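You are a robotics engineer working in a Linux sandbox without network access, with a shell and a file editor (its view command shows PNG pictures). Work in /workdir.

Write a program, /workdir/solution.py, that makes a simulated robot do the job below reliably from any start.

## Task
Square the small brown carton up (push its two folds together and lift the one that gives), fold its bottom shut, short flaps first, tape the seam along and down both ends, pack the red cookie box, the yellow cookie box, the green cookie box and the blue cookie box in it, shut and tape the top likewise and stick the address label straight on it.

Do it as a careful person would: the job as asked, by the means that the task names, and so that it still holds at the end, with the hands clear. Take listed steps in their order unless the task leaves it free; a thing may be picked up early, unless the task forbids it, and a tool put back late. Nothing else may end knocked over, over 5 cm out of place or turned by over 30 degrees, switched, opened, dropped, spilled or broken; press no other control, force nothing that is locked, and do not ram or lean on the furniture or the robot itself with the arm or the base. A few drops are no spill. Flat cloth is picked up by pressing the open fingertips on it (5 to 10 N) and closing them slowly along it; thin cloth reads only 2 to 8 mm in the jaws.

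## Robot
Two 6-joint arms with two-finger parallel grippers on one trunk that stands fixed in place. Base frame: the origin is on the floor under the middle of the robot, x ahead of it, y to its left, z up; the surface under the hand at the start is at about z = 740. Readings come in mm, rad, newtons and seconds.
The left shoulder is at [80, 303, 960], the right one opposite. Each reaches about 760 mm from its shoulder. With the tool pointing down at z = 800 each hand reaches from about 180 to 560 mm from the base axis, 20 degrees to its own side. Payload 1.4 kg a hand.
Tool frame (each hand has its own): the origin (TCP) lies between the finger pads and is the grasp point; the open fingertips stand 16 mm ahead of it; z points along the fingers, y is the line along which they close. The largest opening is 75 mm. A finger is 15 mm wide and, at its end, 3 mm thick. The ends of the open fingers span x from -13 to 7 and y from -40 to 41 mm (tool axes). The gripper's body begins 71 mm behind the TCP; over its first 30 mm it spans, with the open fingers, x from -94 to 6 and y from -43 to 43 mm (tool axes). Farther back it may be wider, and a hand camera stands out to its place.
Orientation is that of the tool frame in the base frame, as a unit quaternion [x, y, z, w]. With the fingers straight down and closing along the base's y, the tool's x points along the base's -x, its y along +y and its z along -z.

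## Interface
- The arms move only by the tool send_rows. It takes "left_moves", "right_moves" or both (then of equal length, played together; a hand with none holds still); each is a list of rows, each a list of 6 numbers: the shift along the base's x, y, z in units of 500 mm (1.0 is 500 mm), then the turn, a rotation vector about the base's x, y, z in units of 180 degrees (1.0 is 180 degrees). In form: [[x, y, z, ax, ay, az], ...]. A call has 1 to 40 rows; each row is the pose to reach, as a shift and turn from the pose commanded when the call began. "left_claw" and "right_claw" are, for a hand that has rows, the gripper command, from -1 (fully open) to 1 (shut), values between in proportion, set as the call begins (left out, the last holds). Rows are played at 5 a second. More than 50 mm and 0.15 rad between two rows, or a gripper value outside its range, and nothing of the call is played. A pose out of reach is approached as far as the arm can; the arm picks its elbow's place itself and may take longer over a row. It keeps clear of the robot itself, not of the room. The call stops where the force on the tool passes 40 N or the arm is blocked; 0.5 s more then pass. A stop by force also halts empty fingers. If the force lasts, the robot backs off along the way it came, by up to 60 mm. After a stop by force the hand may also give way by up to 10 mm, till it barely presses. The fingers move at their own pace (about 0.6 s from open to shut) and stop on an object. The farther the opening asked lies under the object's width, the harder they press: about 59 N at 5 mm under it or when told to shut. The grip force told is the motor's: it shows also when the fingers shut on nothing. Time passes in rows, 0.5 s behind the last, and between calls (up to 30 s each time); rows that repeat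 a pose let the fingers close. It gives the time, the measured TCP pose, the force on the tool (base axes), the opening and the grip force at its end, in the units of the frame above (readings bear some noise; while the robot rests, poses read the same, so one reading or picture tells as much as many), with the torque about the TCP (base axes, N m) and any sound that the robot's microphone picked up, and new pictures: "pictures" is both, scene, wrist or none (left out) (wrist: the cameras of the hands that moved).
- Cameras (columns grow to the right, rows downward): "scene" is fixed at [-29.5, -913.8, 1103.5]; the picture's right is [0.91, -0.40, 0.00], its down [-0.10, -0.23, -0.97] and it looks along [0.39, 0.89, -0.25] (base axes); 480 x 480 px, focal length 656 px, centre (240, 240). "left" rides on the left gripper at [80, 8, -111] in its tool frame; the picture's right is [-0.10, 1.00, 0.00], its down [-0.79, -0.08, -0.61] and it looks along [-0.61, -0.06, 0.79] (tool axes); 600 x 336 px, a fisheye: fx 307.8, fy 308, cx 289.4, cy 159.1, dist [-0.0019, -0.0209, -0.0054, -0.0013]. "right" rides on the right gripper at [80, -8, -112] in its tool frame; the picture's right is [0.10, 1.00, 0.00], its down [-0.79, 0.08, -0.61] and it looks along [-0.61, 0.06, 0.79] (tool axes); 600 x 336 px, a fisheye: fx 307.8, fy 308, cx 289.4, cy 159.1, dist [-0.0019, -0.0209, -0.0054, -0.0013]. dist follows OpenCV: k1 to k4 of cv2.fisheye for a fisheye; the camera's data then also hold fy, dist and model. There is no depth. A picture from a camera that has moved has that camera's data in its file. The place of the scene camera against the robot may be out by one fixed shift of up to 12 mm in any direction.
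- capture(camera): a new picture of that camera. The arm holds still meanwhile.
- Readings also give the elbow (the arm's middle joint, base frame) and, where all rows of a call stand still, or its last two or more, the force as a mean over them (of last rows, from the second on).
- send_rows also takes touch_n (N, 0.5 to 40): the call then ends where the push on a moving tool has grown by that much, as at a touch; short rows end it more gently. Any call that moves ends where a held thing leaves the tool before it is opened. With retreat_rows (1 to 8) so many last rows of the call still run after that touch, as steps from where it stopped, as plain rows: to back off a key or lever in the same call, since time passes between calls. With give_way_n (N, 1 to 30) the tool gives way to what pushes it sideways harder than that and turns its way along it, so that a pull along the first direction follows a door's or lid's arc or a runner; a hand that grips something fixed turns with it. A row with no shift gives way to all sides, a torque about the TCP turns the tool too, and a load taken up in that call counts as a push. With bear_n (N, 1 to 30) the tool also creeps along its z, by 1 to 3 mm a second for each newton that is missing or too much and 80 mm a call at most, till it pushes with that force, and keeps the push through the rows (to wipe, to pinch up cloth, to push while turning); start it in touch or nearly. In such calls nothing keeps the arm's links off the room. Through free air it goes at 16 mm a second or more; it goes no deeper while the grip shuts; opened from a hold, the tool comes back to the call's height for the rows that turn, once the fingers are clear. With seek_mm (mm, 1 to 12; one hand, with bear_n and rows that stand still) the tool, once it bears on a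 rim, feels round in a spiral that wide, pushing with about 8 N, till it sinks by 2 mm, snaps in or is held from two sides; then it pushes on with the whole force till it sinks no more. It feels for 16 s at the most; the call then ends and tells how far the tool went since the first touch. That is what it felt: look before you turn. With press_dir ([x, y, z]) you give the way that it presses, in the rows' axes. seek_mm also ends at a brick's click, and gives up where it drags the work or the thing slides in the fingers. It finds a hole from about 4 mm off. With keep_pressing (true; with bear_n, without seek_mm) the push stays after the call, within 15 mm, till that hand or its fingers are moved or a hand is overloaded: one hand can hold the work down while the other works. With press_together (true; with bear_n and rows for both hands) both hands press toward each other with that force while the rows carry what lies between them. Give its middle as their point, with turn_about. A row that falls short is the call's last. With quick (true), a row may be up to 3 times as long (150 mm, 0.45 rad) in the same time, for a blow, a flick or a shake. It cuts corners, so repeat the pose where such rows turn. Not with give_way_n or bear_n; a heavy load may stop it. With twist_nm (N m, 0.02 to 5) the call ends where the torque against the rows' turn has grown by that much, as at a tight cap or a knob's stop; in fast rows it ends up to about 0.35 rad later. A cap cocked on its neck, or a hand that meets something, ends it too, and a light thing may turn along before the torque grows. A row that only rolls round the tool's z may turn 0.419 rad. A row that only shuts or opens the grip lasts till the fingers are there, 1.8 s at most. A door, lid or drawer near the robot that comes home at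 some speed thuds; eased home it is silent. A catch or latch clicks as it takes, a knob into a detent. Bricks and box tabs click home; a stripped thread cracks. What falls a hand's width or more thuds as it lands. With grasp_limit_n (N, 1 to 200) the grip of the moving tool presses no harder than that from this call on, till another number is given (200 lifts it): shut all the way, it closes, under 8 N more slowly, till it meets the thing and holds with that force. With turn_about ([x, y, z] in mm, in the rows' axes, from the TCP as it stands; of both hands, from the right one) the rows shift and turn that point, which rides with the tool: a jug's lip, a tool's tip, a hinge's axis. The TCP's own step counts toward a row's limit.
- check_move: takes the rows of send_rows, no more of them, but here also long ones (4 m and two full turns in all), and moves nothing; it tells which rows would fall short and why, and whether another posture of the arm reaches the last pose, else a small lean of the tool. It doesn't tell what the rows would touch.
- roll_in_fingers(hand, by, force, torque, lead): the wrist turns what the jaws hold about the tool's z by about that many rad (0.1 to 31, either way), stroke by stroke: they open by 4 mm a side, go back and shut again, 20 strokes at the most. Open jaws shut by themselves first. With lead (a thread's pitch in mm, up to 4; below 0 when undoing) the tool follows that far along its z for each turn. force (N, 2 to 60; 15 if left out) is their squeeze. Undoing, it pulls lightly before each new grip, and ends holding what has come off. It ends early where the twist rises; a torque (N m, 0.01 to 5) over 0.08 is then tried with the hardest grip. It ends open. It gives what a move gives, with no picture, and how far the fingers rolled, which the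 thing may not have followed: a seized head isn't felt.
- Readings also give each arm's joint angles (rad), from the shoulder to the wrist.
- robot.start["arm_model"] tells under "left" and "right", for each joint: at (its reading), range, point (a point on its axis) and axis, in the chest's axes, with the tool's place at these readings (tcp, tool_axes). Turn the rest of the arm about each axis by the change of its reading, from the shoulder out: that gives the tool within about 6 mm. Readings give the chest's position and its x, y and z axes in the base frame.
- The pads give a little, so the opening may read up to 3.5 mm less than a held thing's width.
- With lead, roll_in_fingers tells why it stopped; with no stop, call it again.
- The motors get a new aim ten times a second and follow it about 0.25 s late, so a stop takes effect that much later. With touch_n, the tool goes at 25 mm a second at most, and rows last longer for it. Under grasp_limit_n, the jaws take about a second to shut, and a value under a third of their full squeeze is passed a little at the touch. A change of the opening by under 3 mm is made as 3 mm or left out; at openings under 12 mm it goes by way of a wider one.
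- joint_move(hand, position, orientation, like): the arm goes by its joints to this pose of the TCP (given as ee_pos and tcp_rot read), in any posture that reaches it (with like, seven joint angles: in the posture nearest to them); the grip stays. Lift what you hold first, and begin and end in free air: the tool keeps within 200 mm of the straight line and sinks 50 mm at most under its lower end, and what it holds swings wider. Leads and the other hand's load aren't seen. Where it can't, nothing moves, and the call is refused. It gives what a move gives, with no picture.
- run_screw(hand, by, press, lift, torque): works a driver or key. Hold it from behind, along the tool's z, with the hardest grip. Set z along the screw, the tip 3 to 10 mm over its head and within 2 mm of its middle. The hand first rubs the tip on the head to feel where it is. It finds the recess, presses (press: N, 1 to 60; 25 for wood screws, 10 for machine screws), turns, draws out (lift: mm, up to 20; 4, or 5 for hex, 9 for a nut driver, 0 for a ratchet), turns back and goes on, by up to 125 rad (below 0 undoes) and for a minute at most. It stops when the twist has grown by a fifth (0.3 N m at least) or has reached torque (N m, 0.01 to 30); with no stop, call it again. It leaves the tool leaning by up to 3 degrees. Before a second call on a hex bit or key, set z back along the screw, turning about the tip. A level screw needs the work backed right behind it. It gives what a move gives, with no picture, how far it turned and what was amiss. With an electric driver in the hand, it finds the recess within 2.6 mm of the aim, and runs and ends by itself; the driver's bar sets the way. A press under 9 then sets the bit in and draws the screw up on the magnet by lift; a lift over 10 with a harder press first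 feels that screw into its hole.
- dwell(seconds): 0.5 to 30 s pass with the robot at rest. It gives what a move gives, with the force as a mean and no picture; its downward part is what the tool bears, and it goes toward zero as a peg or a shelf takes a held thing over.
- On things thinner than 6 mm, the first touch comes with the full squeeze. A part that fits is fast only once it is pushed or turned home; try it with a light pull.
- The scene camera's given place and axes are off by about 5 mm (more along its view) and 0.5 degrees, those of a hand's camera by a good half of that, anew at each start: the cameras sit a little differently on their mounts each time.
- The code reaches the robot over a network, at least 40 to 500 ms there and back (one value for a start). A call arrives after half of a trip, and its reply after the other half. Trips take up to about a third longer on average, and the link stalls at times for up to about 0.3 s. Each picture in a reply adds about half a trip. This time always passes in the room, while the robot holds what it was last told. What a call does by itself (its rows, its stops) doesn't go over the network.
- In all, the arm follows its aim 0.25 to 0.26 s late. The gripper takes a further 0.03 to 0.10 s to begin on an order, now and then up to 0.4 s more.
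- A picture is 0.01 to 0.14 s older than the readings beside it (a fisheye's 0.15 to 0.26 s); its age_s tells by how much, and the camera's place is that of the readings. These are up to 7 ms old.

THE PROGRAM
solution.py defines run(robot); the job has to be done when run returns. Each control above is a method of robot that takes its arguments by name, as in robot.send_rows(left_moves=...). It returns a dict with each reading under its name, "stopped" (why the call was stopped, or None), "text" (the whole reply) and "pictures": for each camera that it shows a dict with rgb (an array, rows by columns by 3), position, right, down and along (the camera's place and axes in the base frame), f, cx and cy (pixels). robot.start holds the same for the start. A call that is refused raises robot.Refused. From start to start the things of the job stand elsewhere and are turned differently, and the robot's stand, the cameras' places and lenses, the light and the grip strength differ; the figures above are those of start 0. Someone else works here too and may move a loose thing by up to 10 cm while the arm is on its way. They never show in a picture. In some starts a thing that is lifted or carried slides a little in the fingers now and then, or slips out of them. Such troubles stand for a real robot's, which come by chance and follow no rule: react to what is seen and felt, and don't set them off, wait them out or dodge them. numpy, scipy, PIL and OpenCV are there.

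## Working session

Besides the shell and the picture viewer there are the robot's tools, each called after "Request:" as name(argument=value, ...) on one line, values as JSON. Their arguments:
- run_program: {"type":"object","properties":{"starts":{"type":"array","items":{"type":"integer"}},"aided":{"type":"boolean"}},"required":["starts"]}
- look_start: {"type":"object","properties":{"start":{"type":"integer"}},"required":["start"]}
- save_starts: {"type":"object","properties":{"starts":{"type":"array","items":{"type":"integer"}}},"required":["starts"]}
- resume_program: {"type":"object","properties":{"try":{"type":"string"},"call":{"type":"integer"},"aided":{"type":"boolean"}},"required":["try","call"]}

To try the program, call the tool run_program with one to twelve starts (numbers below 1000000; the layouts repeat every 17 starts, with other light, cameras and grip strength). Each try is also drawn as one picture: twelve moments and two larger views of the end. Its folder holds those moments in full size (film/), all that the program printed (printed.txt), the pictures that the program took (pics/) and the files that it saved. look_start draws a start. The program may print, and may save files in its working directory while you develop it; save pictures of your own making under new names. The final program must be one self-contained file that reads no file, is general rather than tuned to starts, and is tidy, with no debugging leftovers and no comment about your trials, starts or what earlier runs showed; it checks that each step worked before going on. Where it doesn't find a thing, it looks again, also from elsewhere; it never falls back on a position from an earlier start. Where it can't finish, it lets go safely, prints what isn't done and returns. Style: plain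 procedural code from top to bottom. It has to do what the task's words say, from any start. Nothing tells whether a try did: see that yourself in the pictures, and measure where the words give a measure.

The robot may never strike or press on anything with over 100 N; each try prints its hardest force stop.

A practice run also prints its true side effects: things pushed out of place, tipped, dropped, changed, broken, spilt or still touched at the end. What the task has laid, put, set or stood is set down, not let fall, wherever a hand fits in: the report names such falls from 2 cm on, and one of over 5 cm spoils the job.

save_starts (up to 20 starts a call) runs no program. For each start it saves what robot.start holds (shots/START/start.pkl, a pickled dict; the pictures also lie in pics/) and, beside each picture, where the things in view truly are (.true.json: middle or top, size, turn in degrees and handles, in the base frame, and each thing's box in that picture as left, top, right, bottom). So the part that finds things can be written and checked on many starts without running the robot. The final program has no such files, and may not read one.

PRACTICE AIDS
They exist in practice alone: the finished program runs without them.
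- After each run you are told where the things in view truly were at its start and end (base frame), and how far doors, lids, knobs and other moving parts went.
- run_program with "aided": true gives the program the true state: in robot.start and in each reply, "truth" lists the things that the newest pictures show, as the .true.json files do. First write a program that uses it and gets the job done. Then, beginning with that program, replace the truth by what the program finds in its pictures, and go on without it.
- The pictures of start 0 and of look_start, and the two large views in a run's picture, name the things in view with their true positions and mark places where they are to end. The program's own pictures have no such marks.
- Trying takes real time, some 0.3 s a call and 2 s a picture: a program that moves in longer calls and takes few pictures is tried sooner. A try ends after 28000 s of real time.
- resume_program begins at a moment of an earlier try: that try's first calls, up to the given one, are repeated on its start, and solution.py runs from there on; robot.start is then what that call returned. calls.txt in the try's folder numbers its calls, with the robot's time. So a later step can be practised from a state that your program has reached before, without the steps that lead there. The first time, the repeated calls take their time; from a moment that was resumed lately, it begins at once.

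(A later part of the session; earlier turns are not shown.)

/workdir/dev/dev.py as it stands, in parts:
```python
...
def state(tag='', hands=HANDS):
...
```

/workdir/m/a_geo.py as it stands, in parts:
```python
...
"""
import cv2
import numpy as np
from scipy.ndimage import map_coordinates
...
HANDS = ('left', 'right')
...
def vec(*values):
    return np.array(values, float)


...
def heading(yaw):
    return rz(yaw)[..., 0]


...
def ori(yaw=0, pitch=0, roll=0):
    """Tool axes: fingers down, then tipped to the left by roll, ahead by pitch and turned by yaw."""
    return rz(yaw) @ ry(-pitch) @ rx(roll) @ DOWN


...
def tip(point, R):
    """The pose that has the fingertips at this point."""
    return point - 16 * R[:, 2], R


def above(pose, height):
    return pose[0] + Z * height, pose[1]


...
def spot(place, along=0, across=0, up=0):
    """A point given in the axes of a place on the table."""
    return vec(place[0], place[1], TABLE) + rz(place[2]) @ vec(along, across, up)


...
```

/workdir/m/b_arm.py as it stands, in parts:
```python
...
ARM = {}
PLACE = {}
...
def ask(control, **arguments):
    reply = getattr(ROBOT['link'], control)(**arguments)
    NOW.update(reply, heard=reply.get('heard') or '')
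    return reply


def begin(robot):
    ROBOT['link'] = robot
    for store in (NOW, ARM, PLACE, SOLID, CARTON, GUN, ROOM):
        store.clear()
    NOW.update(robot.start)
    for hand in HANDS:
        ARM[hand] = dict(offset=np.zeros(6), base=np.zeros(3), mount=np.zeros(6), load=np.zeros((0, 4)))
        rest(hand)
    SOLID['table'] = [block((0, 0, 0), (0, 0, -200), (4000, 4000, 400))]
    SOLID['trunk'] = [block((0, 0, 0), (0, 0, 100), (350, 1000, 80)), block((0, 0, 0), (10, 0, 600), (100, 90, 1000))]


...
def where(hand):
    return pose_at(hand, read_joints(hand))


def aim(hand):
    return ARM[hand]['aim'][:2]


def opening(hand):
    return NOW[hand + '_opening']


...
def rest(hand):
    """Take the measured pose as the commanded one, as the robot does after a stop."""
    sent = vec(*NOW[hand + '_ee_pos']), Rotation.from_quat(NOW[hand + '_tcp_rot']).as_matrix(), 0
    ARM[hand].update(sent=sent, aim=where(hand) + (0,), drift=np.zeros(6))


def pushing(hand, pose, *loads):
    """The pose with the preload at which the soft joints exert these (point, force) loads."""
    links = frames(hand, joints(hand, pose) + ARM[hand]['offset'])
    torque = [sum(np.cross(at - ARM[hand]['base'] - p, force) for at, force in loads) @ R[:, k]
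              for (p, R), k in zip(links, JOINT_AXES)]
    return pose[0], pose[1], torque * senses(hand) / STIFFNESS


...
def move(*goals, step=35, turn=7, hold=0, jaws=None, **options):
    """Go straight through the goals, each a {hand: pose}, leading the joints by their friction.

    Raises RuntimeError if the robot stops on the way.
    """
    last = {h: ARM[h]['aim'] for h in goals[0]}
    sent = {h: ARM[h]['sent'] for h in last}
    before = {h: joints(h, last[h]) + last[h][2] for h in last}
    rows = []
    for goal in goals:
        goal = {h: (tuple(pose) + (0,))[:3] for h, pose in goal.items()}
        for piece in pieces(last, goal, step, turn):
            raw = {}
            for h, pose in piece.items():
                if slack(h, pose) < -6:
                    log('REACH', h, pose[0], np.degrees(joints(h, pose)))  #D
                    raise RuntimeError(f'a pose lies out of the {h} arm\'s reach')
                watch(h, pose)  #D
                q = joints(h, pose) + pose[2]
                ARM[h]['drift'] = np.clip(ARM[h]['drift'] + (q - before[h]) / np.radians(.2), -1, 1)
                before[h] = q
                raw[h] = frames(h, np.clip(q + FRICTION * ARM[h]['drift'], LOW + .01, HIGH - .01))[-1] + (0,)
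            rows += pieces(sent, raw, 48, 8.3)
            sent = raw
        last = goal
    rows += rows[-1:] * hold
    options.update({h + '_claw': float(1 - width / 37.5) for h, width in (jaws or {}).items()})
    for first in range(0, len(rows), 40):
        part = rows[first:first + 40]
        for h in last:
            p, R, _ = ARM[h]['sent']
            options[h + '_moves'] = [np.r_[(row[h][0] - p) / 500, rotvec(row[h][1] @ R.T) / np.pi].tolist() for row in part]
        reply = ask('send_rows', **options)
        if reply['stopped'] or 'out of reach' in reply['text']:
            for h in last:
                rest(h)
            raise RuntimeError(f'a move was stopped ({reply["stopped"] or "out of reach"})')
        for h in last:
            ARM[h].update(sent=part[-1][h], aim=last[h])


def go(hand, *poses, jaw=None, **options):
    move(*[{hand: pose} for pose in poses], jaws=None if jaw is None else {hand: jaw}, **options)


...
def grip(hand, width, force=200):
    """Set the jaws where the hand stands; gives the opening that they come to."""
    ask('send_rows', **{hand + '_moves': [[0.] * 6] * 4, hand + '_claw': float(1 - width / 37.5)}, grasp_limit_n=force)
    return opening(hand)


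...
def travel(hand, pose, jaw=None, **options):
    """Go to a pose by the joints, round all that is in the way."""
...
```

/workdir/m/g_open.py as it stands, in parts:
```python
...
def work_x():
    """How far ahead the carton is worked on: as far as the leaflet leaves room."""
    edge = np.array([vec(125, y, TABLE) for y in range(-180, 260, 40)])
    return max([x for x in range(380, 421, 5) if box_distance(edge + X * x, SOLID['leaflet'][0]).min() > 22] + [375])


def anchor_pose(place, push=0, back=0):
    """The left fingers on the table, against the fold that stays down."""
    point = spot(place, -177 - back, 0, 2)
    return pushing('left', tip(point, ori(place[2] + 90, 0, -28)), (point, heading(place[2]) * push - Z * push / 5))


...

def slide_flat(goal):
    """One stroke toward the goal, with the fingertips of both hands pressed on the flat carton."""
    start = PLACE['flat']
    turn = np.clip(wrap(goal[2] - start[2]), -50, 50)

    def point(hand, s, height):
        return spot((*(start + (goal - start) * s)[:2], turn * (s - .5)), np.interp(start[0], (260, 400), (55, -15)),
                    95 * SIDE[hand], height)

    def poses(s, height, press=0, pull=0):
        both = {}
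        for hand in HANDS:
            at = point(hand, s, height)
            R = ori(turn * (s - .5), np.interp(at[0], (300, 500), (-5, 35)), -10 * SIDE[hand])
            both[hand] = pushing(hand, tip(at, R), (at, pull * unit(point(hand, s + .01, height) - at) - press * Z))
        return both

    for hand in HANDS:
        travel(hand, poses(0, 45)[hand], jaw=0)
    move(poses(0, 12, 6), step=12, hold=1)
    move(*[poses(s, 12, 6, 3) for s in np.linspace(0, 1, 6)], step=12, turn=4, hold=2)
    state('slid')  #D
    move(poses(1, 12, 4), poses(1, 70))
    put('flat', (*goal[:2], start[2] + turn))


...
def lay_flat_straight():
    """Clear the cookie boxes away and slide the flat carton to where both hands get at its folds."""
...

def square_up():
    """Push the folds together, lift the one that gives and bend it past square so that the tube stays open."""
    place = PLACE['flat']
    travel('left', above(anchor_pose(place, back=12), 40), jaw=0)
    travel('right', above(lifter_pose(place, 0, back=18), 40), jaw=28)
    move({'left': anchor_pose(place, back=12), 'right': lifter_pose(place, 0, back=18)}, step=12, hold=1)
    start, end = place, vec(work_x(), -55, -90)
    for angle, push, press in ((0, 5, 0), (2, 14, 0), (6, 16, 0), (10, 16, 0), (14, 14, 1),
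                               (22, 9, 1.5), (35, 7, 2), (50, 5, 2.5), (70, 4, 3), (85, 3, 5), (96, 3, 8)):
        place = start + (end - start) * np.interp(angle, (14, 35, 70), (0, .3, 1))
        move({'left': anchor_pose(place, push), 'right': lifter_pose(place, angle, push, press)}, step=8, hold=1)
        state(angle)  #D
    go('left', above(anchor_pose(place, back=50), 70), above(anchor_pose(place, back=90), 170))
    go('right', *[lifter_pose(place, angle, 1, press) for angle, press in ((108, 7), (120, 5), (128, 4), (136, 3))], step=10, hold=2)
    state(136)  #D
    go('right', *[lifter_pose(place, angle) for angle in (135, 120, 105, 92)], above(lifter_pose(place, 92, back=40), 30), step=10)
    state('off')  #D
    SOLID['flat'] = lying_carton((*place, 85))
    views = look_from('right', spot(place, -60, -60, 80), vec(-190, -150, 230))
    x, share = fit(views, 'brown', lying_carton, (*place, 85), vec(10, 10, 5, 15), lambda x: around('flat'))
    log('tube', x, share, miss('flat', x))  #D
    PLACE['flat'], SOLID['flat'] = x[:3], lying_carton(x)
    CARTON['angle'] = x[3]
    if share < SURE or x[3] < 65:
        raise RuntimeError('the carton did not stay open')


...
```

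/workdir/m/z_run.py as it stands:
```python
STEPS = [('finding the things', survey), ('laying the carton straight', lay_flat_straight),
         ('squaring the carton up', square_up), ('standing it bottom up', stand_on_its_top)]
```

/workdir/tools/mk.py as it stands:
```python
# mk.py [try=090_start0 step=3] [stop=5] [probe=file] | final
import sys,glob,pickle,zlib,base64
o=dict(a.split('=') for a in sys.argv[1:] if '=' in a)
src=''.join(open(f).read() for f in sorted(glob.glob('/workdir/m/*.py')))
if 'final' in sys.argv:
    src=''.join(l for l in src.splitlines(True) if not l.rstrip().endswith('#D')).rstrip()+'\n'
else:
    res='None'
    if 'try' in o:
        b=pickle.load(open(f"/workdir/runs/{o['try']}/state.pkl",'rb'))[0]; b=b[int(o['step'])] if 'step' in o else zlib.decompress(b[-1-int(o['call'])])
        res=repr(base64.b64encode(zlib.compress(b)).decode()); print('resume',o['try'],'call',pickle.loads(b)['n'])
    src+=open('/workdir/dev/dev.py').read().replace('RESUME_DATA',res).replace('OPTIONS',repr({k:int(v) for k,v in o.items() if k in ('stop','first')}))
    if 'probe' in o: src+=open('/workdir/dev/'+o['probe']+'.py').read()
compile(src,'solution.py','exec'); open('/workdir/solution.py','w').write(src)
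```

```bash
cd /workdir && cat m/c_eye.py m/d_find.py m/f_cookie.py | grep -v '^$'
```

```text
# ---------------------------------------------------------------- seeing
# Hue, half its range and least saturation, in the plane of log(red / green) and log(green / blue).
TINTS = {'brown': (62, 35, .2), 'tape': (58, 15, .6), 'red': (0, 32, .33), 'yellow': (85, 16, .48),
         'green': (135, 37, .24), 'blue': (225, 40, .22)}
def ramp(x):
    return np.clip(.5 + x, 0, 1).astype(np.float32)
def project(view, points):
    """Pixels of points given in the camera's axes; far outside the picture for those it cannot see."""
    r = np.hypot(points[..., 0], points[..., 1]) + 1e-9
    angle = np.arctan2(r, points[..., 2])
    bent = np.where(angle < 1.3, angle * np.polyval(np.r_[view['dist'][::-1], 1], angle ** 2), 9) / r
    return points[..., :2] * bent[..., None] * (view['f'], view['fy']) + (view['cx'] - .5, view['cy'] - .5)
def eye(view):
    """True pose of the camera that took a view."""
    p, R = pose_at(view['hand'], view['q'])
    mount = ARM[view['hand']]['mount']
    return p + R @ (view['seat'][0] + mount[:3]), R @ rotation(mount[3:]) @ view['seat'][1]
def pixels(view, points):
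    p, R = eye(view)
    return project(view, (points - p) @ R)
def sample(plane, at):
    return map_coordinates(plane, [at[..., 1], at[..., 0]], order=1)
def develop(hand, picture):
    """A view: the picture split into colour shares, with a mask of where the robot does not hide the scene."""
    q = read_joints(hand)
    p, R = frames(hand, q)[-1]
    seat = (picture['position'] - p) @ R, R.T @ axes(vec(*picture['along']), vec(*picture['right']))
    view = dict(picture, hand=hand, q=q, seat=seat)
    rgb = cv2.GaussianBlur(picture['rgb'].astype(np.float32), (0, 0), .7)
    hidden = (cv2.blur(rgb.max(2), (5, 5)) < 14).astype(np.uint8)
    plate = np.array([(x, y, z) for x in (-75, 7) for y in (-43, 43) for z in (-70, -88)])
    for corners in (finger_points(opening(hand), 1), finger_points(opening(hand), -1), plate):
        lines = np.linspace(corners[:, None], corners[None], 5).reshape(-1, 3)
        at = project(view, (lines - seat[0]) @ seat[1])
        cv2.fillConvexPoly(hidden, cv2.convexHull(at.astype(np.int32)), 1)
    p, R = eye(view)
    for ball in np.concatenate(body(OTHER[hand], read_joints(OTHER[hand]))):
        centre = (ball[:3] - p) @ R
        cv2.circle(hidden, project(view, centre).astype(int).tolist(), int(view['f'] * (ball[3] + 6) / length(centre)), 1, -1)
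    view['open'] = 1 - cv2.dilate(hidden, np.ones((15, 15), np.uint8)).astype(np.float32)
    tint = -np.diff(np.log(rgb + 4), axis=2)
    dull = (length(tint) < .35) & (view['open'] > 0)
    light = np.log(rgb.mean(2) + 4)
    cast, level = (.7 * np.median(tint[dull], 0), np.percentile(light[dull], 60)) if dull.sum() > 3000 else (0, 4.8)
    hue, saturation = yaw_of((tint - cast).T).T, length(tint - cast)
    for name, (middle, width, least) in TINTS.items():
        view[name] = ramp((width - np.abs(wrap(hue - middle))) / 6) * ramp((saturation - least) / .2)
    view.update(grey=ramp((.22 - saturation) / .2), pale=ramp((light - level + .2) / .5), light=light)
    return view
def look(hand):
    return develop(hand, ask('capture', camera=hand)['pictures'][hand])
def viewpoints(hand, target, wish, spread, room=30):
    """Joint angles, well clear of everything, that put the camera near the point wish with the target in sight."""
    dice = np.random.default_rng(0)
    found = []
    for at in wish + dice.normal(0, spread, (500, 3)) * dice.uniform(.2, 1, (500, 1)):
        ray = ry(-dice.uniform(18, 27)) @ rx(dice.uniform(-18, 18))
        R = axes(target - at, dice.normal(size=3)) @ ray.T
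        q = joints(hand, (at - R @ vec(80, 0, -112), R))
        if np.minimum(q - LOW, HIGH - q).min() > .1:
            found.append(np.r_[q, length(at - wish)])
    found = np.array(found).reshape(-1, 7)
    found = found[clearance(hand, found[:, :6], 75) > room]
    return found[:, :6], found[:, 6]
def look_from(hand, target, offset, spread=60):
    """Views of the target from about this offset: one, or none if the arm cannot get there."""
    qs, miss = viewpoints(hand, target, target + offset, spread)
    cost = miss + 25 * length(qs - read_joints(hand))
    for q in qs[np.argsort(cost)[:3]]:
        if route(hand, joints(hand, aim(hand)), q, 75, 12):
            travel(hand, pose_at(hand, q), jaw=75, hold=1)
            return [look(hand)]
    return []
def first_hit(origin, points, boxes):
    """For the rays from origin through the points: the first box met (-1 for none), and how far along (1 = the point)."""
    reach = np.full((len(boxes) + 1, len(points)), 1e9)
    for k, (centre, R, half) in enumerate(boxes):
        start, step = (origin - centre) @ R, (points - origin) @ R + 1e-9
        a, b = (-half - start) / step, (half - start) / step
        near, far = np.minimum(a, b).max(1), np.maximum(a, b).min(1)
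        reach[k + 1] = np.where((near < far) & (near > 0), near, np.inf)
    return reach.argmin(0) - 1, reach.min(0)
def edge_marks(boxes):
    """Points every 7 mm along the edges of boxes: box number, place in the box and the edge's axis."""
    marks = []
    for k, (_, _, half) in enumerate(boxes):
        for axis in np.flatnonzero(half > 8):
            for s in np.linspace(-1, 1, int(half[axis] / 3.5) + 2)[1:-1]:
                marks += [(k, *np.roll((s, a, b), axis), axis) for a in (-1, 1) for b in (-1, 1)]
    return np.array(marks)
def mark_points(boxes, marks):
    centre, R, half = (np.array(part)[marks[:, 0].astype(int)] for part in zip(*boxes))
    along = R[np.arange(len(R)), :, marks[:, 4].astype(int)]
    return centre + np.einsum('nij,nj->ni', R, marks[:, 1:4] * half), along
def find_outline(view, colour, boxes, others, marks, search):
    """Pair the marks on the boxes' outline with the nearby edge of that colour in the view.
    Gives the marks that found an edge, its pixels, its normals, and how many marks were in sight.
    """
    p, _ = eye(view)
    points, along = mark_points(boxes, marks)
    aside = unit(np.cross(along, points - p)) * .4
    hits = [first_hit(p, points + s * aside, boxes + others)[0] for s in (1, -1)]
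    plus, minus = [(hit >= 0) & (hit < len(boxes)) for hit in hits]
    at = pixels(view, points)
    keep = (plus != minus) & (sample(view['open'], at) > .99)
    marks, points, along, aside, at = (v[keep] for v in (marks, points, along, aside * np.where(plus, -1, 1)[:, None], at))
    normal = unit(pixels(view, points + along) - at) @ [[0, 1], [-1, 0]]
    normal *= np.sign(((pixels(view, points + aside) - at) * normal).sum(1))[:, None]
    steps = np.arange(-search - 3, search + 3.1, .5)
    line = at[:, None] + normal[:, None] * steps[:, None]
    share, seen = sample(view[colour], line), sample(view['open'], line) > .99
    drop = (share[:, :-12] + share[:, 3:-9] - share[:, 9:-3] - share[:, 12:]) / 2 * seen[:, :-12] * seen[:, 12:]
    steps = steps[6:-6]
    best = (drop * (1 - .3 * np.abs(steps) / search)).argmax(1)
    peak = drop[np.arange(len(drop)), best]
    weight = np.maximum(drop - .6 * peak[:, None], 0) * (np.abs(steps - steps[best, None]) < 3) + 1e-9
    edge = at + normal * (weight @ steps / weight.sum(1))[:, None]
    good = peak > .5
    return marks[good], edge[good], normal[good], len(good)
def fit(views, colour, shape, start, spread, cover, searches=(22, 12, 6, 4)):
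    """Fit the numbers x of shape(x), a list of boxes, to the outline of a colour in the views.
    cover(x) lists the boxes that may hide them. Gives x and the share of the outline in sight
    that was found where it should be.
    """
    x = start = vec(*start)
    marks = edge_marks(shape(x))
    for search in searches:
        boxes = shape(x)
        found = [find_outline(view, colour, boxes, cover(x), marks, search) for view in views]
        def misses(x):
            boxes = shape(x)
            return np.concatenate([((pixels(view, mark_points(boxes, m)[0]) - edge) * normal).sum(1)
                                   for view, (m, edge, normal, _) in zip(views, found)])
        def cost(x):
            miss = misses(x)
            return np.r_[miss / (1 + (6 * miss / search) ** 2) ** .35, 4 * (x - start) / spread]
        x = least_squares(cost, x, x_scale=spread, max_nfev=6).x
    show_fit(views, shape(x), found)  #D
    return x, (np.abs(misses(x)) < 2).sum() / max(sum(f[3] for f in found), 20)
def locate(views, pattern, centre, radius, yaws):
    """Best place for a pattern, and its score from -1 to 1.
    Each part of the pattern is (colour, height, weight, along, across, length, width): a patch that has
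    the colour or, with a negative weight, lacks it.
    """
    cell = 4
    half = int(max(np.hypot(abs(u) + a / 2, abs(n) + b / 2) for *_, u, n, a, b in pattern) / cell) + 2
    steps = np.arange(-radius // cell - half, radius // cell + half + 1) * cell
    grid = np.stack(np.meshgrid(centre[0] + steps, centre[1] + steps, [TABLE], indexing='ij'), -1)[:, :, 0]
    rays = [eye(view)[0] - grid for view in views]
    weights = [(300 ** 2 * ray[..., 2] / length(ray) ** 3).astype(np.float32) ** 2 for ray in rays]
    votes = {}
    for height in {part[1] for part in pattern}:
        at = [pixels(view, grid + Z * height).astype(np.float32) for view in views]
        seen = [cv2.remap(view['open'], a, None, cv2.INTER_LINEAR) * w for view, a, w in zip(views, at, weights)]
        for colour in {part[0] for part in pattern if part[1] == height}:
            shares = [cv2.remap(view[colour], a, None, cv2.INTER_LINEAR) for view, a in zip(views, at)]
            votes[colour, height] = sum((2 * share - 1) * s for share, s in zip(shares, seen)) / (sum(seen) + .003)
    best = (None, -2)
    for yaw in yaws:
        kernels = {key: np.zeros((2 * half + 1,) * 2, np.float32) for key in votes}
        for colour, height, weight, u, n, a, b in pattern:
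            patch = np.stack(np.mgrid[u - a / 2 + 1:u + a / 2:2, n - b / 2 + 1:n + b / 2:2], -1).reshape(-1, 2)
            index = np.round(patch @ rz(yaw)[:2, :2].T / cell).astype(int) + half
            np.add.at(kernels[colour, height], tuple(index.T), weight / len(patch))
        score = sum(cv2.matchTemplate(votes[key], kernels[key], cv2.TM_CCORR) for key in votes)
        i, j = np.unravel_index(score.argmax(), score.shape)
        if score[i, j] > best[1]:
            best = vec(*grid[i + half, j + half, :2], yaw), score[i, j]
    return best[0], best[1] / sum(abs(part[2]) for part in pattern)
# ---------------------------------------------------------------- finding the things
COOKIES = ('red', 'yellow', 'green', 'blue')
SURE = .42
def flat_carton(place):
    """Boxes of the flat carton; the place is its middle, and its yaw points to the fold that gives."""
    boxes = [block(place, (u, 0, z), size) for u, z, size in (
        (-75, 1.5, (194, 250, 3)), (75, 9.7, (194, 250, 3)), (-75, 3, (200, 100, 6)), (75, 8.2, (200, 100, 6)))]
    return boxes + [(spot(place, u, 0, z), rz(place[2]) @ ry(-2), vec(72, 122, 1.5)) for u, z in ((-100, 7.1), (100, 4.1))]
def leaflet(place):
    """The leaning leaflet with its prop; the place is its middle, and its yaw points to its back."""
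    return [(spot(place, 0, 0, 133), rz(place[2]) @ ry(36), vec(6, 215, 168)), block(place, (50, 0, 65), (100, 430, 130))]
def blocks(*parts):
    return lambda place: [block(place, centre, size) for centre, size in parts]
def red_of_gun(place):
    hub = [(spot(place, 35, 8, 55), rz(place[2] + yaw), vec(36.5, 15.1, 1)) for yaw in range(0, 180, 45)]
    return hub + [block(place, (-91, -18, 29), (124, 22, 26))]
# How each thing looks: a pattern of patches to locate it, the colour and shape to fit, its other parts, its bulk.
KINDS = {
    'flat': dict(pattern=[('brown', 8, 2, 0, 0, 350, 250)] + [('brown', 8, -.2, 195 * s, 0, 30, 250) for s in (1, -1)]
                 + [('brown', 8, -.2, 0, 145 * s, 350, 30) for s in (1, -1)],
                 colour='brown', shape=flat_carton, rest=blocks(), bulk=blocks(((0, 0, 6), (350, 250, 12)))),
    'gun': dict(pattern=[('red', 35, 2, -91, -18, 120, 20), ('red', 56, 2, 35, 8, 52, 52), ('red', 35, -.3, -175, -18, 20, 20)]
                + [('brown', 56, .3, 35 + u, 8 + n, 14, 14) for u, n in ((46, 0), (-46, 0), (0, 46), (0, -46))],
                colour='red', shape=red_of_gun, rest=blocks(((28, 8, 27), (124, 90, 53))),
                bulk=blocks(((-88, -18, 22), (132, 26, 44)), ((30, 8, 29), (122, 112, 58)), ((118, -35, 29), (72, 60, 58)))),
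    'label': dict(pattern=[('pale', 75, 3, 0, 0, 112, 74), ('pale', 75, -1, 71, 0, 22, 110)]
                  + [('pale', 75, -1, 14, 49 * s, 88, 16) for s in (1, -1)] + [('grey', 75, 1, 26, 0, 116, 116)],
                  colour='pale', shape=blocks(((0, 0, 75), (114, 76, .2))), rest=blocks(),
                  bulk=blocks(((26, 0, 37), (118, 120, 75)), ((0, 0, 75), (114, 76, 2)))),
    'leaflet': dict(pattern=[('brown', z, w, u, n, 30, b) for z, u, row in ((190, 41, (155, 50, -55, -160)), (115, -13, (155, 50, -55)),
                                                                          (40, -68, (102, -104)))
                             for middle in row for w, n, b in ((1, middle, 50), (-.4, middle - 55, 16), (-.4, middle + 55, 16))],
                    bulk=leaflet),
    **{name: dict(pattern=[('grey', 38, 1.5, 0, 0, 44, 26)] + [(name, 38, 1, u, n, 10, 14) for u in (-28, 28) for n in (-18, 18)]
                  + [('brown', 38, .4, 39 * s, 0, 4, 48) for s in (1, -1)]
                  + [(name, 38, -.4, 0, 34 * s, 60, 8) for s in (1, -1)],
                  colour=name, shape=blocks(((0, 0, 19), (70, 54, 38))),
                  rest=blocks(((38.6, 0, 19), (7, 54, 38)), ((-38.6, 0, 19), (7, 54, 38))),
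                  bulk=blocks(((0, 0, 19), (84, 54, 38)))) for name in COOKIES},
}
def put(name, place):
    PLACE[name] = vec(place[0], place[1], wrap(place[2]))
    SOLID[name] = KINDS[name]['bulk'](place)
def around(name):
    """Boxes of all other things."""
    return [box for other in set(SOLID) - {name, 'table', 'unknown', 'wall'} for box in SOLID[other]]
def confirm(name, views, place):
    """Fit a thing to the views from about this place and note where it is; False if it does not show."""
    kind = KINDS[name]
    share = 1
    if 'shape' in kind:
        place, share = fit(views, kind['colour'], kind['shape'], place, vec(10, 10, 10), lambda x: kind['rest'](x) + around(name))
    log(name, place, share, miss(name, place))  #D
    if share > SURE:
        put(name, place)
    return share > SURE
def find(name, views, centre, radius, yaws=range(0, 360, 5)):
    place, score = locate(views, KINDS[name]['pattern'], centre, radius, yaws)
    if score < .45: log('weak', name, place, score)  #D
    return score > .2 and confirm(name, views, place)
def calibrate(views, place):
    """Find the joint offsets and camera mounts with which all views agree on the flat carton."""
    def shape(x):
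        for hand, part in zip(HANDS, x[3:].reshape(2, -1)):
            q = solve(hand, vec(350, 300 * SIDE[hand], 850), DOWN)
            base = frames(hand, q)[-1][0] - frames(hand, q + part[:6])[-1][0] + part[12:]
            ARM[hand].update(offset=part[:6].copy(), mount=part[6:12].copy(), base=base)
        return flat_carton(x)
    per_arm = np.r_[np.radians([.7, .7, .7, 2.5, 2.5, 2.5]), 2, 2, 2, np.radians([.3, .3, .3]), 2.5, 2.5, 2.5]
    x, share = fit(views, 'brown', shape, np.r_[place, np.zeros(30)], np.r_[30, 30, 8, per_arm, per_arm],
                   lambda x: SOLID['trunk'], (45, 25, 12, 6, 4))
    shape(x)
    for hand in HANDS:
        ARM[hand]['aim'] = where(hand) + (0,)
    return x[:3], share
def right_way_round(views, place):
    """The flat carton's place or its half turn, whichever has the dark slots between the upper flaps."""
    def slot_light(place):
        points = np.array([[spot(place, u, s * n, 10) for u in range(-33, -16, 2)] for s in (1, -1) for n in range(58, 118, 6)])
        lines = np.concatenate([sample(view['light'], at)[sample(view['open'], at).min(1) > .99]
                                for view in views for at in [pixels(view, points)]])
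        return (lines.min(1) - lines.max(1)).sum() / (len(lines) + 1)
    return min((place, place + (0, 0, 180)), key=slot_light)
def sweep(hand):
    """Views of this hand's side of the table from high up."""
    views = []
    for swing, reach, yaw in ((25, 270, 95), (25, 270, 25), (-5, 260, -5), (-5, 400, -5), (-35, 400, -35), (-45, 280, -45)):
        travel(hand, (shoulder(hand) + heading(SIDE[hand] * swing) * reach + Z * 5, ori(SIDE[hand] * yaw)), jaw=75, hold=1)
        views.append(look(hand))
    return views
def sight(name, yaws=range(0, 360, 5)):
    """Look at a thing again: from near by, from elsewhere and at last all over the table."""
    target = spot(PLACE[name])
    hand = min(HANDS, key=lambda h: length(target - shoulder(h)))
    views = []
    for turn in (0, 60, -60):
        views += look_from(hand, target, heading(yaw_of(shoulder(hand) - target) + turn) * 130 + Z * 300)
        if views and find(name, views, target, 150, yaws):
            return PLACE[name]
    for hand in HANDS:
        travel(OTHER[hand], home(OTHER[hand]))
        for x, y in ((300, 430), (520, 350), (520, 80), (330, 120)):
            views += look_from(hand, vec(x, y * SIDE[hand], TABLE), vec(-100, 0, 330))
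    if find(name, views, (400, 50), 640, yaws):
        return PLACE[name]
    raise RuntimeError(f'the {name} was not found')
def survey():
    """Look the table over, calibrate both arms on the flat carton and note where everything lies."""
    SOLID['unknown'] = [block((0, 0, 0), (0, 0, 45), (3000, 3000, 90))]
    SOLID['unknown'] += [leaflet((*heading(yaw)[:2] * 620, yaw))[0] for yaw in (-20, 15, 50)]
    SOLID['wall'] = [block((0, 0, 0), (0, 800 * s, 500), (3000, 400, 1000)) for s in (1, -1)]
    views = []
    for hand in reversed(HANDS):
        travel(OTHER[hand], home(OTHER[hand]))
        views += sweep(hand)
    place, score = locate(views, KINDS['flat']['pattern'], (400, 100), 320, range(0, 180, 4))
    if score < .3:
        raise RuntimeError('the flat carton was not found')
    middle = spot(place)
    for hand in HANDS:
        qs = np.concatenate([viewpoints(hand, middle, middle + heading(yaw) * 150 + Z * 290, 70)[0] for yaw in range(0, 360, 72)])
        chosen = [read_joints(hand)]
        for _ in range(9):
            chosen.append(qs[length((qs[:, None] - chosen) * (1, 1, 1, 1, 1, .5)).min(1).argmax()])
        for q in sorted(chosen[1:], key=lambda q: q[5]):
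            if route(hand, joints(hand, aim(hand)), q, 75, 20):
                travel(hand, pose_at(hand, q), hold=1)
                views.append(look(hand))
        travel(hand, home(hand))
    place, share = calibrate(views, right_way_round(views, calibrate(views, place)[0]))
    log('cal', place, share, miss('flat', place))  #D
    for h in HANDS: log(h, np.degrees(ARM[h]['offset']), ARM[h]['base'], ARM[h]['mount'][:3], np.degrees(ARM[h]['mount'][3:]))  #D
    put('flat', place)
    for name in ('leaflet', 'gun', 'label') + COOKIES:
        PLACE[name] = place
        if not find(name, views, (400, 50), 640):
            sight(name)
    del SOLID['unknown']
    mark_table()
def mark_table():
    """Note the part of the table that may be used: it runs along the leaflet, from the label's end to the left."""
    points = np.array([spot(place) - spot(PLACE['leaflet']) for place in PLACE.values()]) @ rz(PLACE['leaflet'][2])
    depth, right = 30 - points[:, 0].min(), points[:, 1].min()
    ROOM['top'] = block(PLACE['leaflet'], (-depth / 2, right + 470, 0), (depth, 1020, 2000))
    GUN['home'] = PLACE['gun']
def on_table(place):
    return -box_distance(spot(place), ROOM['top'])
# ---------------------------------------------------------------- moving cookie boxes about
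PACK_PITCH = -8
def cookie_pose(place, turn, pitch, roll=0):
    return tip(spot(place, up=21), ori(place[2] + turn, pitch, roll))
def cookie_grips(hand, name, place, pitches=(PACK_PITCH, 5, 18, 30, 40, 50, 60), rolls=(0, 8, -8, 16, -16, 24, -24, 32, -32), spare=4):
    """The (turn, pitch, roll) with which a hand can take a cookie box at this place, plain ones first."""
    for style in [(turn, pitch, roll) for roll in rolls for pitch in pitches for turn in (0, 180)]:
        pose = cookie_pose(place, *style)
        if fits(hand, (pose, above(pose, 45)), 75, (name, 'arm'), spare + 1, spare):
            yield style
def take_cookie(hand, name, style):
    """Grasp and lift a cookie box; False if it has moved or did not come along."""
    travel(hand, above(cookie_pose(PLACE[name], *style), 45), jaw=75, hold=1)
    if not confirm(name, [look(hand)], PLACE[name]):
        sight(name)
        return False
    pose = cookie_pose(PLACE[name], *style)
    go(hand, above(pose, 30), pose, step=15, hold=1)
    if grip(hand, 0, 15) > 46:
        go(hand, above(cookie_pose(PLACE[name], *style), 50), step=20)
    log('took', name, style, opening(hand), truth(name))  #D
    if not 46 < opening(hand) < 58:
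        grip(hand, 75)
        go(hand, above(pose, 45))
        sight(name)
        return False
    R = ori(0, style[1])
    ARM[hand]['load'] = np.array([(*(vec(u, n, -2) @ R + 16 * Z), 22) for u in (-26, 0, 26) for n in (-11, 11)])
    del SOLID[name]
    return True
def drop_load(hand):
    ARM[hand]['load'] = np.zeros((0, 4))
def free_places(name):
    """Places on the table with room for a cookie box, those near the left hand first."""
    places = np.random.default_rng(0).uniform((200, -250, 0), (720, 535, 180), (4000, 3))
    centres = np.c_[places[:, :2], np.full(len(places), TABLE + 10)]
    places = places[np.min([box_distance(centres, box) for box in around(name)], 0) > 66]
    return sorted((place for place in places if on_table(place) > 20), key=lambda place: length(place[:2] - (410, 430)))
def carry_plans(name, wishes):
    """Ways to carry a cookie box, as (hand, grip, new place, pose there), for each (hand, test of a place) in turn."""
    for hand, wanted in wishes:
        styles = list(cookie_grips(hand, name, PLACE[name]))
        for place in filter(wanted, free_places(name) if styles else []):
            for style in styles[:4]:
                for end in cookie_grips(hand, name, place, style[1:2], (0,), 7):
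                    yield hand, style, place, cookie_pose(place, *end)
def packable(name, place, spare):
    return any(cookie_grips('left', name, place, (PACK_PITCH,), (0, 8, -8), spare))
def rearrange(name, good):
    """Carry a cookie box, if need be from one hand to the other, until good(place, margin) holds."""
    def handy(place):
        return any(cookie_grips('left', name, place, rolls=(0,), spare=8))
    for _ in range(6):
        if good(PLACE[name], 0):
            return
        wishes = [('left', lambda place: good(place, 12) and packable(name, place, 7)), ('left', lambda place: good(place, 12))]
        plan = next(carry_plans(name, wishes + [(hand, handy) for hand in HANDS if not handy(PLACE[name])]), None)
        if plan is None:
            break
        hand, style, place, pose = plan
        log('carry', name, PLACE[name], hand, style, place)  #D
        travel(OTHER[hand], home(OTHER[hand]))
        if take_cookie(hand, name, style):
            travel(hand, above(pose, 45))
            go(hand, above(pose, 1), step=12, hold=1)
            grip(hand, 75)
            drop_load(hand)
            put(name, place)
            go(hand, above(pose, 45), hold=1)
            if not confirm(name, [look(hand)], place):
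                sight(name)
    raise RuntimeError(f'the {name} cookie box could not be moved to a good place')
def make_room(zone):
    """Move the cookie boxes out of these boxes, to where the left hand gets at them."""
    def good(place, margin):
        return (min(box_distance(spot(place, u), box) for box in zone for u in (-18, 18)) > 27 + margin
                and place[1] > 180 + 8 * margin and any(cookie_grips('left', name, place)))
    for name in sorted(COOKIES, key=lambda name: -PLACE[name][1]):
        rearrange(name, good)
```

```bash
cd /workdir && ls runs | tail -12; tools/l 096_start4 0 9999; tools/l 093_start4 118 140; ls runs/032*/ | head -20
```

```text
091_start7
091_start8
091_start9
092_start0
092_start13
092_start16
092_start4
092_start8
093_start4
094_start4
095_start4
096_start4
#117 == 1 laying the carton straight t 244 cpu 0
#119 flat [427.7 21.5 268.6] 1.00 miss [0. 2.5 -0.4]
#125 (8, -35, 0) 30 9:2.0/746 12:2.0/746 15:6.2/748
#126 rest 2.0
#134 (0, -28, 0) 30 9:2.0/746 12:2.0/746 15:2.0/747 18:2.0/747 22:2.0/747
#135 rest 2.0
#143 (0, -3, 0) 30 9:2.0/746 12:2.0/747 15:2.0/747 18:2.1/747 22:2.1/747
#144 rest 2.0
#152 (0, -11, 75) 30 9:2.0/746 12:2.0/746 15:2.0/747 18:2.0/747 22:2.0/747
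#153 rest 2.0
#159 (8, -35, 0) 42 9:2.0/748 12:2.0/748 15:12.5/752
#160 ! stopped in row 8 (right hand): the held thing left the tool; the commanded pose is now the measured one
#160 FAIL a move was stopped (stopped in row 8 (right hand): the held thing left the tool; the commanded pose is now the measured one) ['probe', 'move']
#119 flat [428. 21.6 268.5] 0.99 miss [0.3 2.6 -0.5]
#119 == 2 squaring the carton up t 246 cpu 1
#123 0 l d[0 13 -2] F[0 4 4] w0 r d[-1 -17 0] F[-3 -6 10] w28 mid [428 24 746] y-91 th2
#124 0 l d[-3 -1 2] F[2 5 2] w0 r d[1 3 4] F[-2 -5 3] w28 mid [428 26 746] y-91 th2
#125 1 l d[-4 -3 2] F[2 8 2] w0 r d[3 3 5] F[1 -8 0] w29 mid [428 26 746] y-91 th2
#126 1 l d[-8 -6 2] F[0 15 4] w0 r d[4 5 6] F[1 -15 0] w29 mid [429 25 746] y-91 th2
#127 4 l d[-8 -6 2] F[0 16 4] w0 r d[6 5 4] F[1 -14 -1] w29 mid [426 24 746] y-90 th2
#128 7 l d[-8 -6 2] F[0 16 2] w0 r d[5 4 1] F[0 -14 -1] w29 mid [425 24 748] y-89 th2
#129 10 l d[-8 -6 2] F[1 16 2] w0 r d[5 3 1] F[0 -15 0] w29 mid [424 24 752] y-89 th2
#130 14 l d[-9 -5 1] F[0 11 2] w0 r d[6 0 0] F[0 -11 -1] w29 mid [424 25 756] y-89 th2
#131 22 l d[-2 0 2] F[1 9 1] w0 r d[-2 0 -4] F[-1 -9 0] w29 mid [424 22 766] y-91 th2
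#132 35 l d[8 5 3] F[2 9 2] w0 r d[-3 -6 -7] F[0 -8 0] w29 mid [423 16 779] y-92 th2
#133 50 l d[11 16 2] F[2 10 4] w0 r d[-2 -17 -11] F[0 -7 0] w29 mid [422 6 792] y-92 th2
#134 70 l d[20 33 3] F[2 15 8] w0 r d[-3 -32 -16] F[-1 -11 3] w29 mid [422 -3 802] y-93 th2
#135 85 l d[20 33 3] F[2 13 9] w0 r d[-3 -66 -28] F[-3 -15 4] w29 mid [422 -3 802] y-93 th2
#136 96 l d[20 34 3] F[-1 15 11] w0 r d[-14 -93 -43] F[-2 -19 4] w29 mid [418 -4 795] y-95 th2
#138 136 l d[0 0 -2] F[-1 0 -1] w0 r d[-7 -3 -11] F[-2 -1 0] w28 mid [408 82 746] y-95 th2
#139 off l d[0 0 -2] F[0 0 -1] w0 r d[1 0 -2] F[0 0 -1] w28 mid [408 82 746] y-95 th2
calls.txt
film.png
printed.txt
solution.py
state.pkl
```

```bash
cd /workdir && python3 - <<'E'
import re
p='m/b_arm.py'; s=open(p).read()
s=s.replace('''    rows = []
    for goal in goals:
        goal = {h''','''    rows, reached = [], []
    for goal in goals:
        goal = {h''')
s=s.replace('''        last = goal
    rows += rows[-1:] * hold
    options.update({h + '_claw': float(1 - width / 37.5) for h, width in (jaws or {}).items()})
''','''        last = goal
        reached.append(len(rows))
    rows += rows[-1:] * hold
    orders = dict(options, **{h + '_claw': float(1 - width / 37.5) for h, width in (jaws or {}).items()})
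''')
s=s.replace('''            options[h + '_moves'] =''','''            orders[h + '_moves'] =''')
s=s.replace('''        reply = ask('send_rows', **options)
        if reply['stopped'] or 'out of reach' in reply['text']:
            for h in last:
                rest(h)
''','''        reply = ask('send_rows', **orders)
        if reply['stopped'] or 'out of reach' in reply['text']:
            for h in last:
                rest(h)
            parted = re.search(r'row (\\d+) \\((\\w+) hand\\): the held thing left', reply['stopped'] or '')
            if parted and not ARM[parted[2]]['holds']:
                return move(*goals[np.searchsorted(reached[:-1], first + int(parted[1])):], step=step, turn=turn, hold=hold, **options)
''')
s=s.replace('''    last = {h: ARM[h]['aim'] for h in goals[0]}
''','''    for h in jaws or {}:
        ARM[h]['holds'] = False
    last = {h: ARM[h]['aim'] for h in goals[0]}
''')
s=s.replace("load=np.zeros((0, 4)))\n        rest","load=np.zeros((0, 4)), holds=False)\n        rest")
s=s.replace('''grasp_limit_n=force)
    return opening(hand)''','''grasp_limit_n=force)
    ARM[hand]['holds'] = width == 0
    return opening(hand)''')
s=s.replace("Raises RuntimeError if the robot stops on the way.","Raises RuntimeError if the robot stops on the way, except where open fingers merely part from a thing.")
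open(p,'w').write(s)
p='m/a_geo.py'; s=open(p).read()
s=s.replace("import cv2\n","import re\n\nimport cv2\n",1)
open(p,'w').write(s)
p='m/g_open.py'; s=open(p).read()
a=s.index('def anchor_pose'); b=s.index('def slide_flat')
s=s[:a]+'''def anchor_pose(place, push=0, back=0, slant=35):
    """The left fingers on the table, against the fold that stays down."""
    point = spot(place, -179 - back, 0, 1)
    return pushing('left', tip(point, ori(place[2] + 90, 8, -slant)), (point, heading(place[2]) * push - Z * push / 5))


def lifter_pose(place, angle, push=0, press=0, back=0):
    """The right fingers round the fold that gives, with the short wall raised by this angle."""
    sin, cos = np.sin(np.radians(angle)), np.cos(np.radians(angle))
    point = spot(place, 25 + 150 * cos + max(-2, (3 - 11 * cos) / max(sin, .3)) + back, 0, max(150 * sin - 5, 1))
    R = ori(place[2] + 90, np.interp(angle, (10, 50), (8, 12)), 30)
    return pushing('right', tip(point + 14 * R[:, 1], R), (point, -heading(place[2]) * push - Z * press))


'''+s[b:]
a=s.index('def square_up'); b=s.index("    go('left', above(anchor_pose(place, back=50)")
s=s[:a]+'''def crack_open(slant, most):
    """Push the folds together and lift the one that gives; where the carton stays shut, lay it down again."""
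    place = PLACE['flat']

    def poses(angle, push=0, press=0, back=0):
        return {'left': anchor_pose(place, push, back, slant), 'right': lifter_pose(place, angle, push, press, back)}

    for hand, width in zip(HANDS, (0, 28)):
        travel(hand, above(poses(0, back=15)[hand], 35), jaw=width)
    move(poses(0, back=15), poses(0, 3, 1), poses(0, 9, 2), step=6, hold=1)
    for angle, push, press in ((7, 9, 0), (7, 15, 0), (7, most, 0), (14, 15, 1), (22, 9, 1.5), (35, 7, 2), (48, 5, 2.5)):
        move(poses(angle, push, press), step=6, hold=1)
        state((angle, push))  #D
    lag = [where(hand)[0] - aim(hand)[0] for hand in HANDS]
    if (lag[1] - lag[0]) @ heading(place[2]) < 15:
        return True
    move(poses(25, 5), poses(0, 2), poses(0, back=15), step=10)
    move({hand: above(aim(hand), 60) for hand in HANDS})
    return False


def square_up():
    """Open the flat carton and bend it past square, so that it stays a tube."""
    for slant, most in ((35, 19), (42, 22), (35, 24), (48, 24), (38, 26)):
        lay_flat_straight()
        if crack_open(slant, most):
            break
    else:
        raise RuntimeError('the flat carton did not give')
    start, end = PLACE['flat'], vec(work_x(), -55, -90)
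    for share, angle, push, press in ((.4, 60, 4.5, 3), (.8, 72, 4, 3), (1, 85, 3, 5), (1, 96, 3, 8)):
        place = start + (end - start) * share
        move({'left': anchor_pose(place, push), 'right': lifter_pose(place, angle, push, press)}, step=8, hold=1)
        state(angle)  #D
'''+s[b:]
open(p,'w').write(s)
open('m/z_run.py','w').write('''STEPS = [('finding the things', survey), ('laying the carton straight', lay_flat_straight),
         ('squaring the carton up', square_up), ('standing it bottom up', stand_on_its_top)]


''')
E
python3 tools/mk.py
```

```text
(no output)
```

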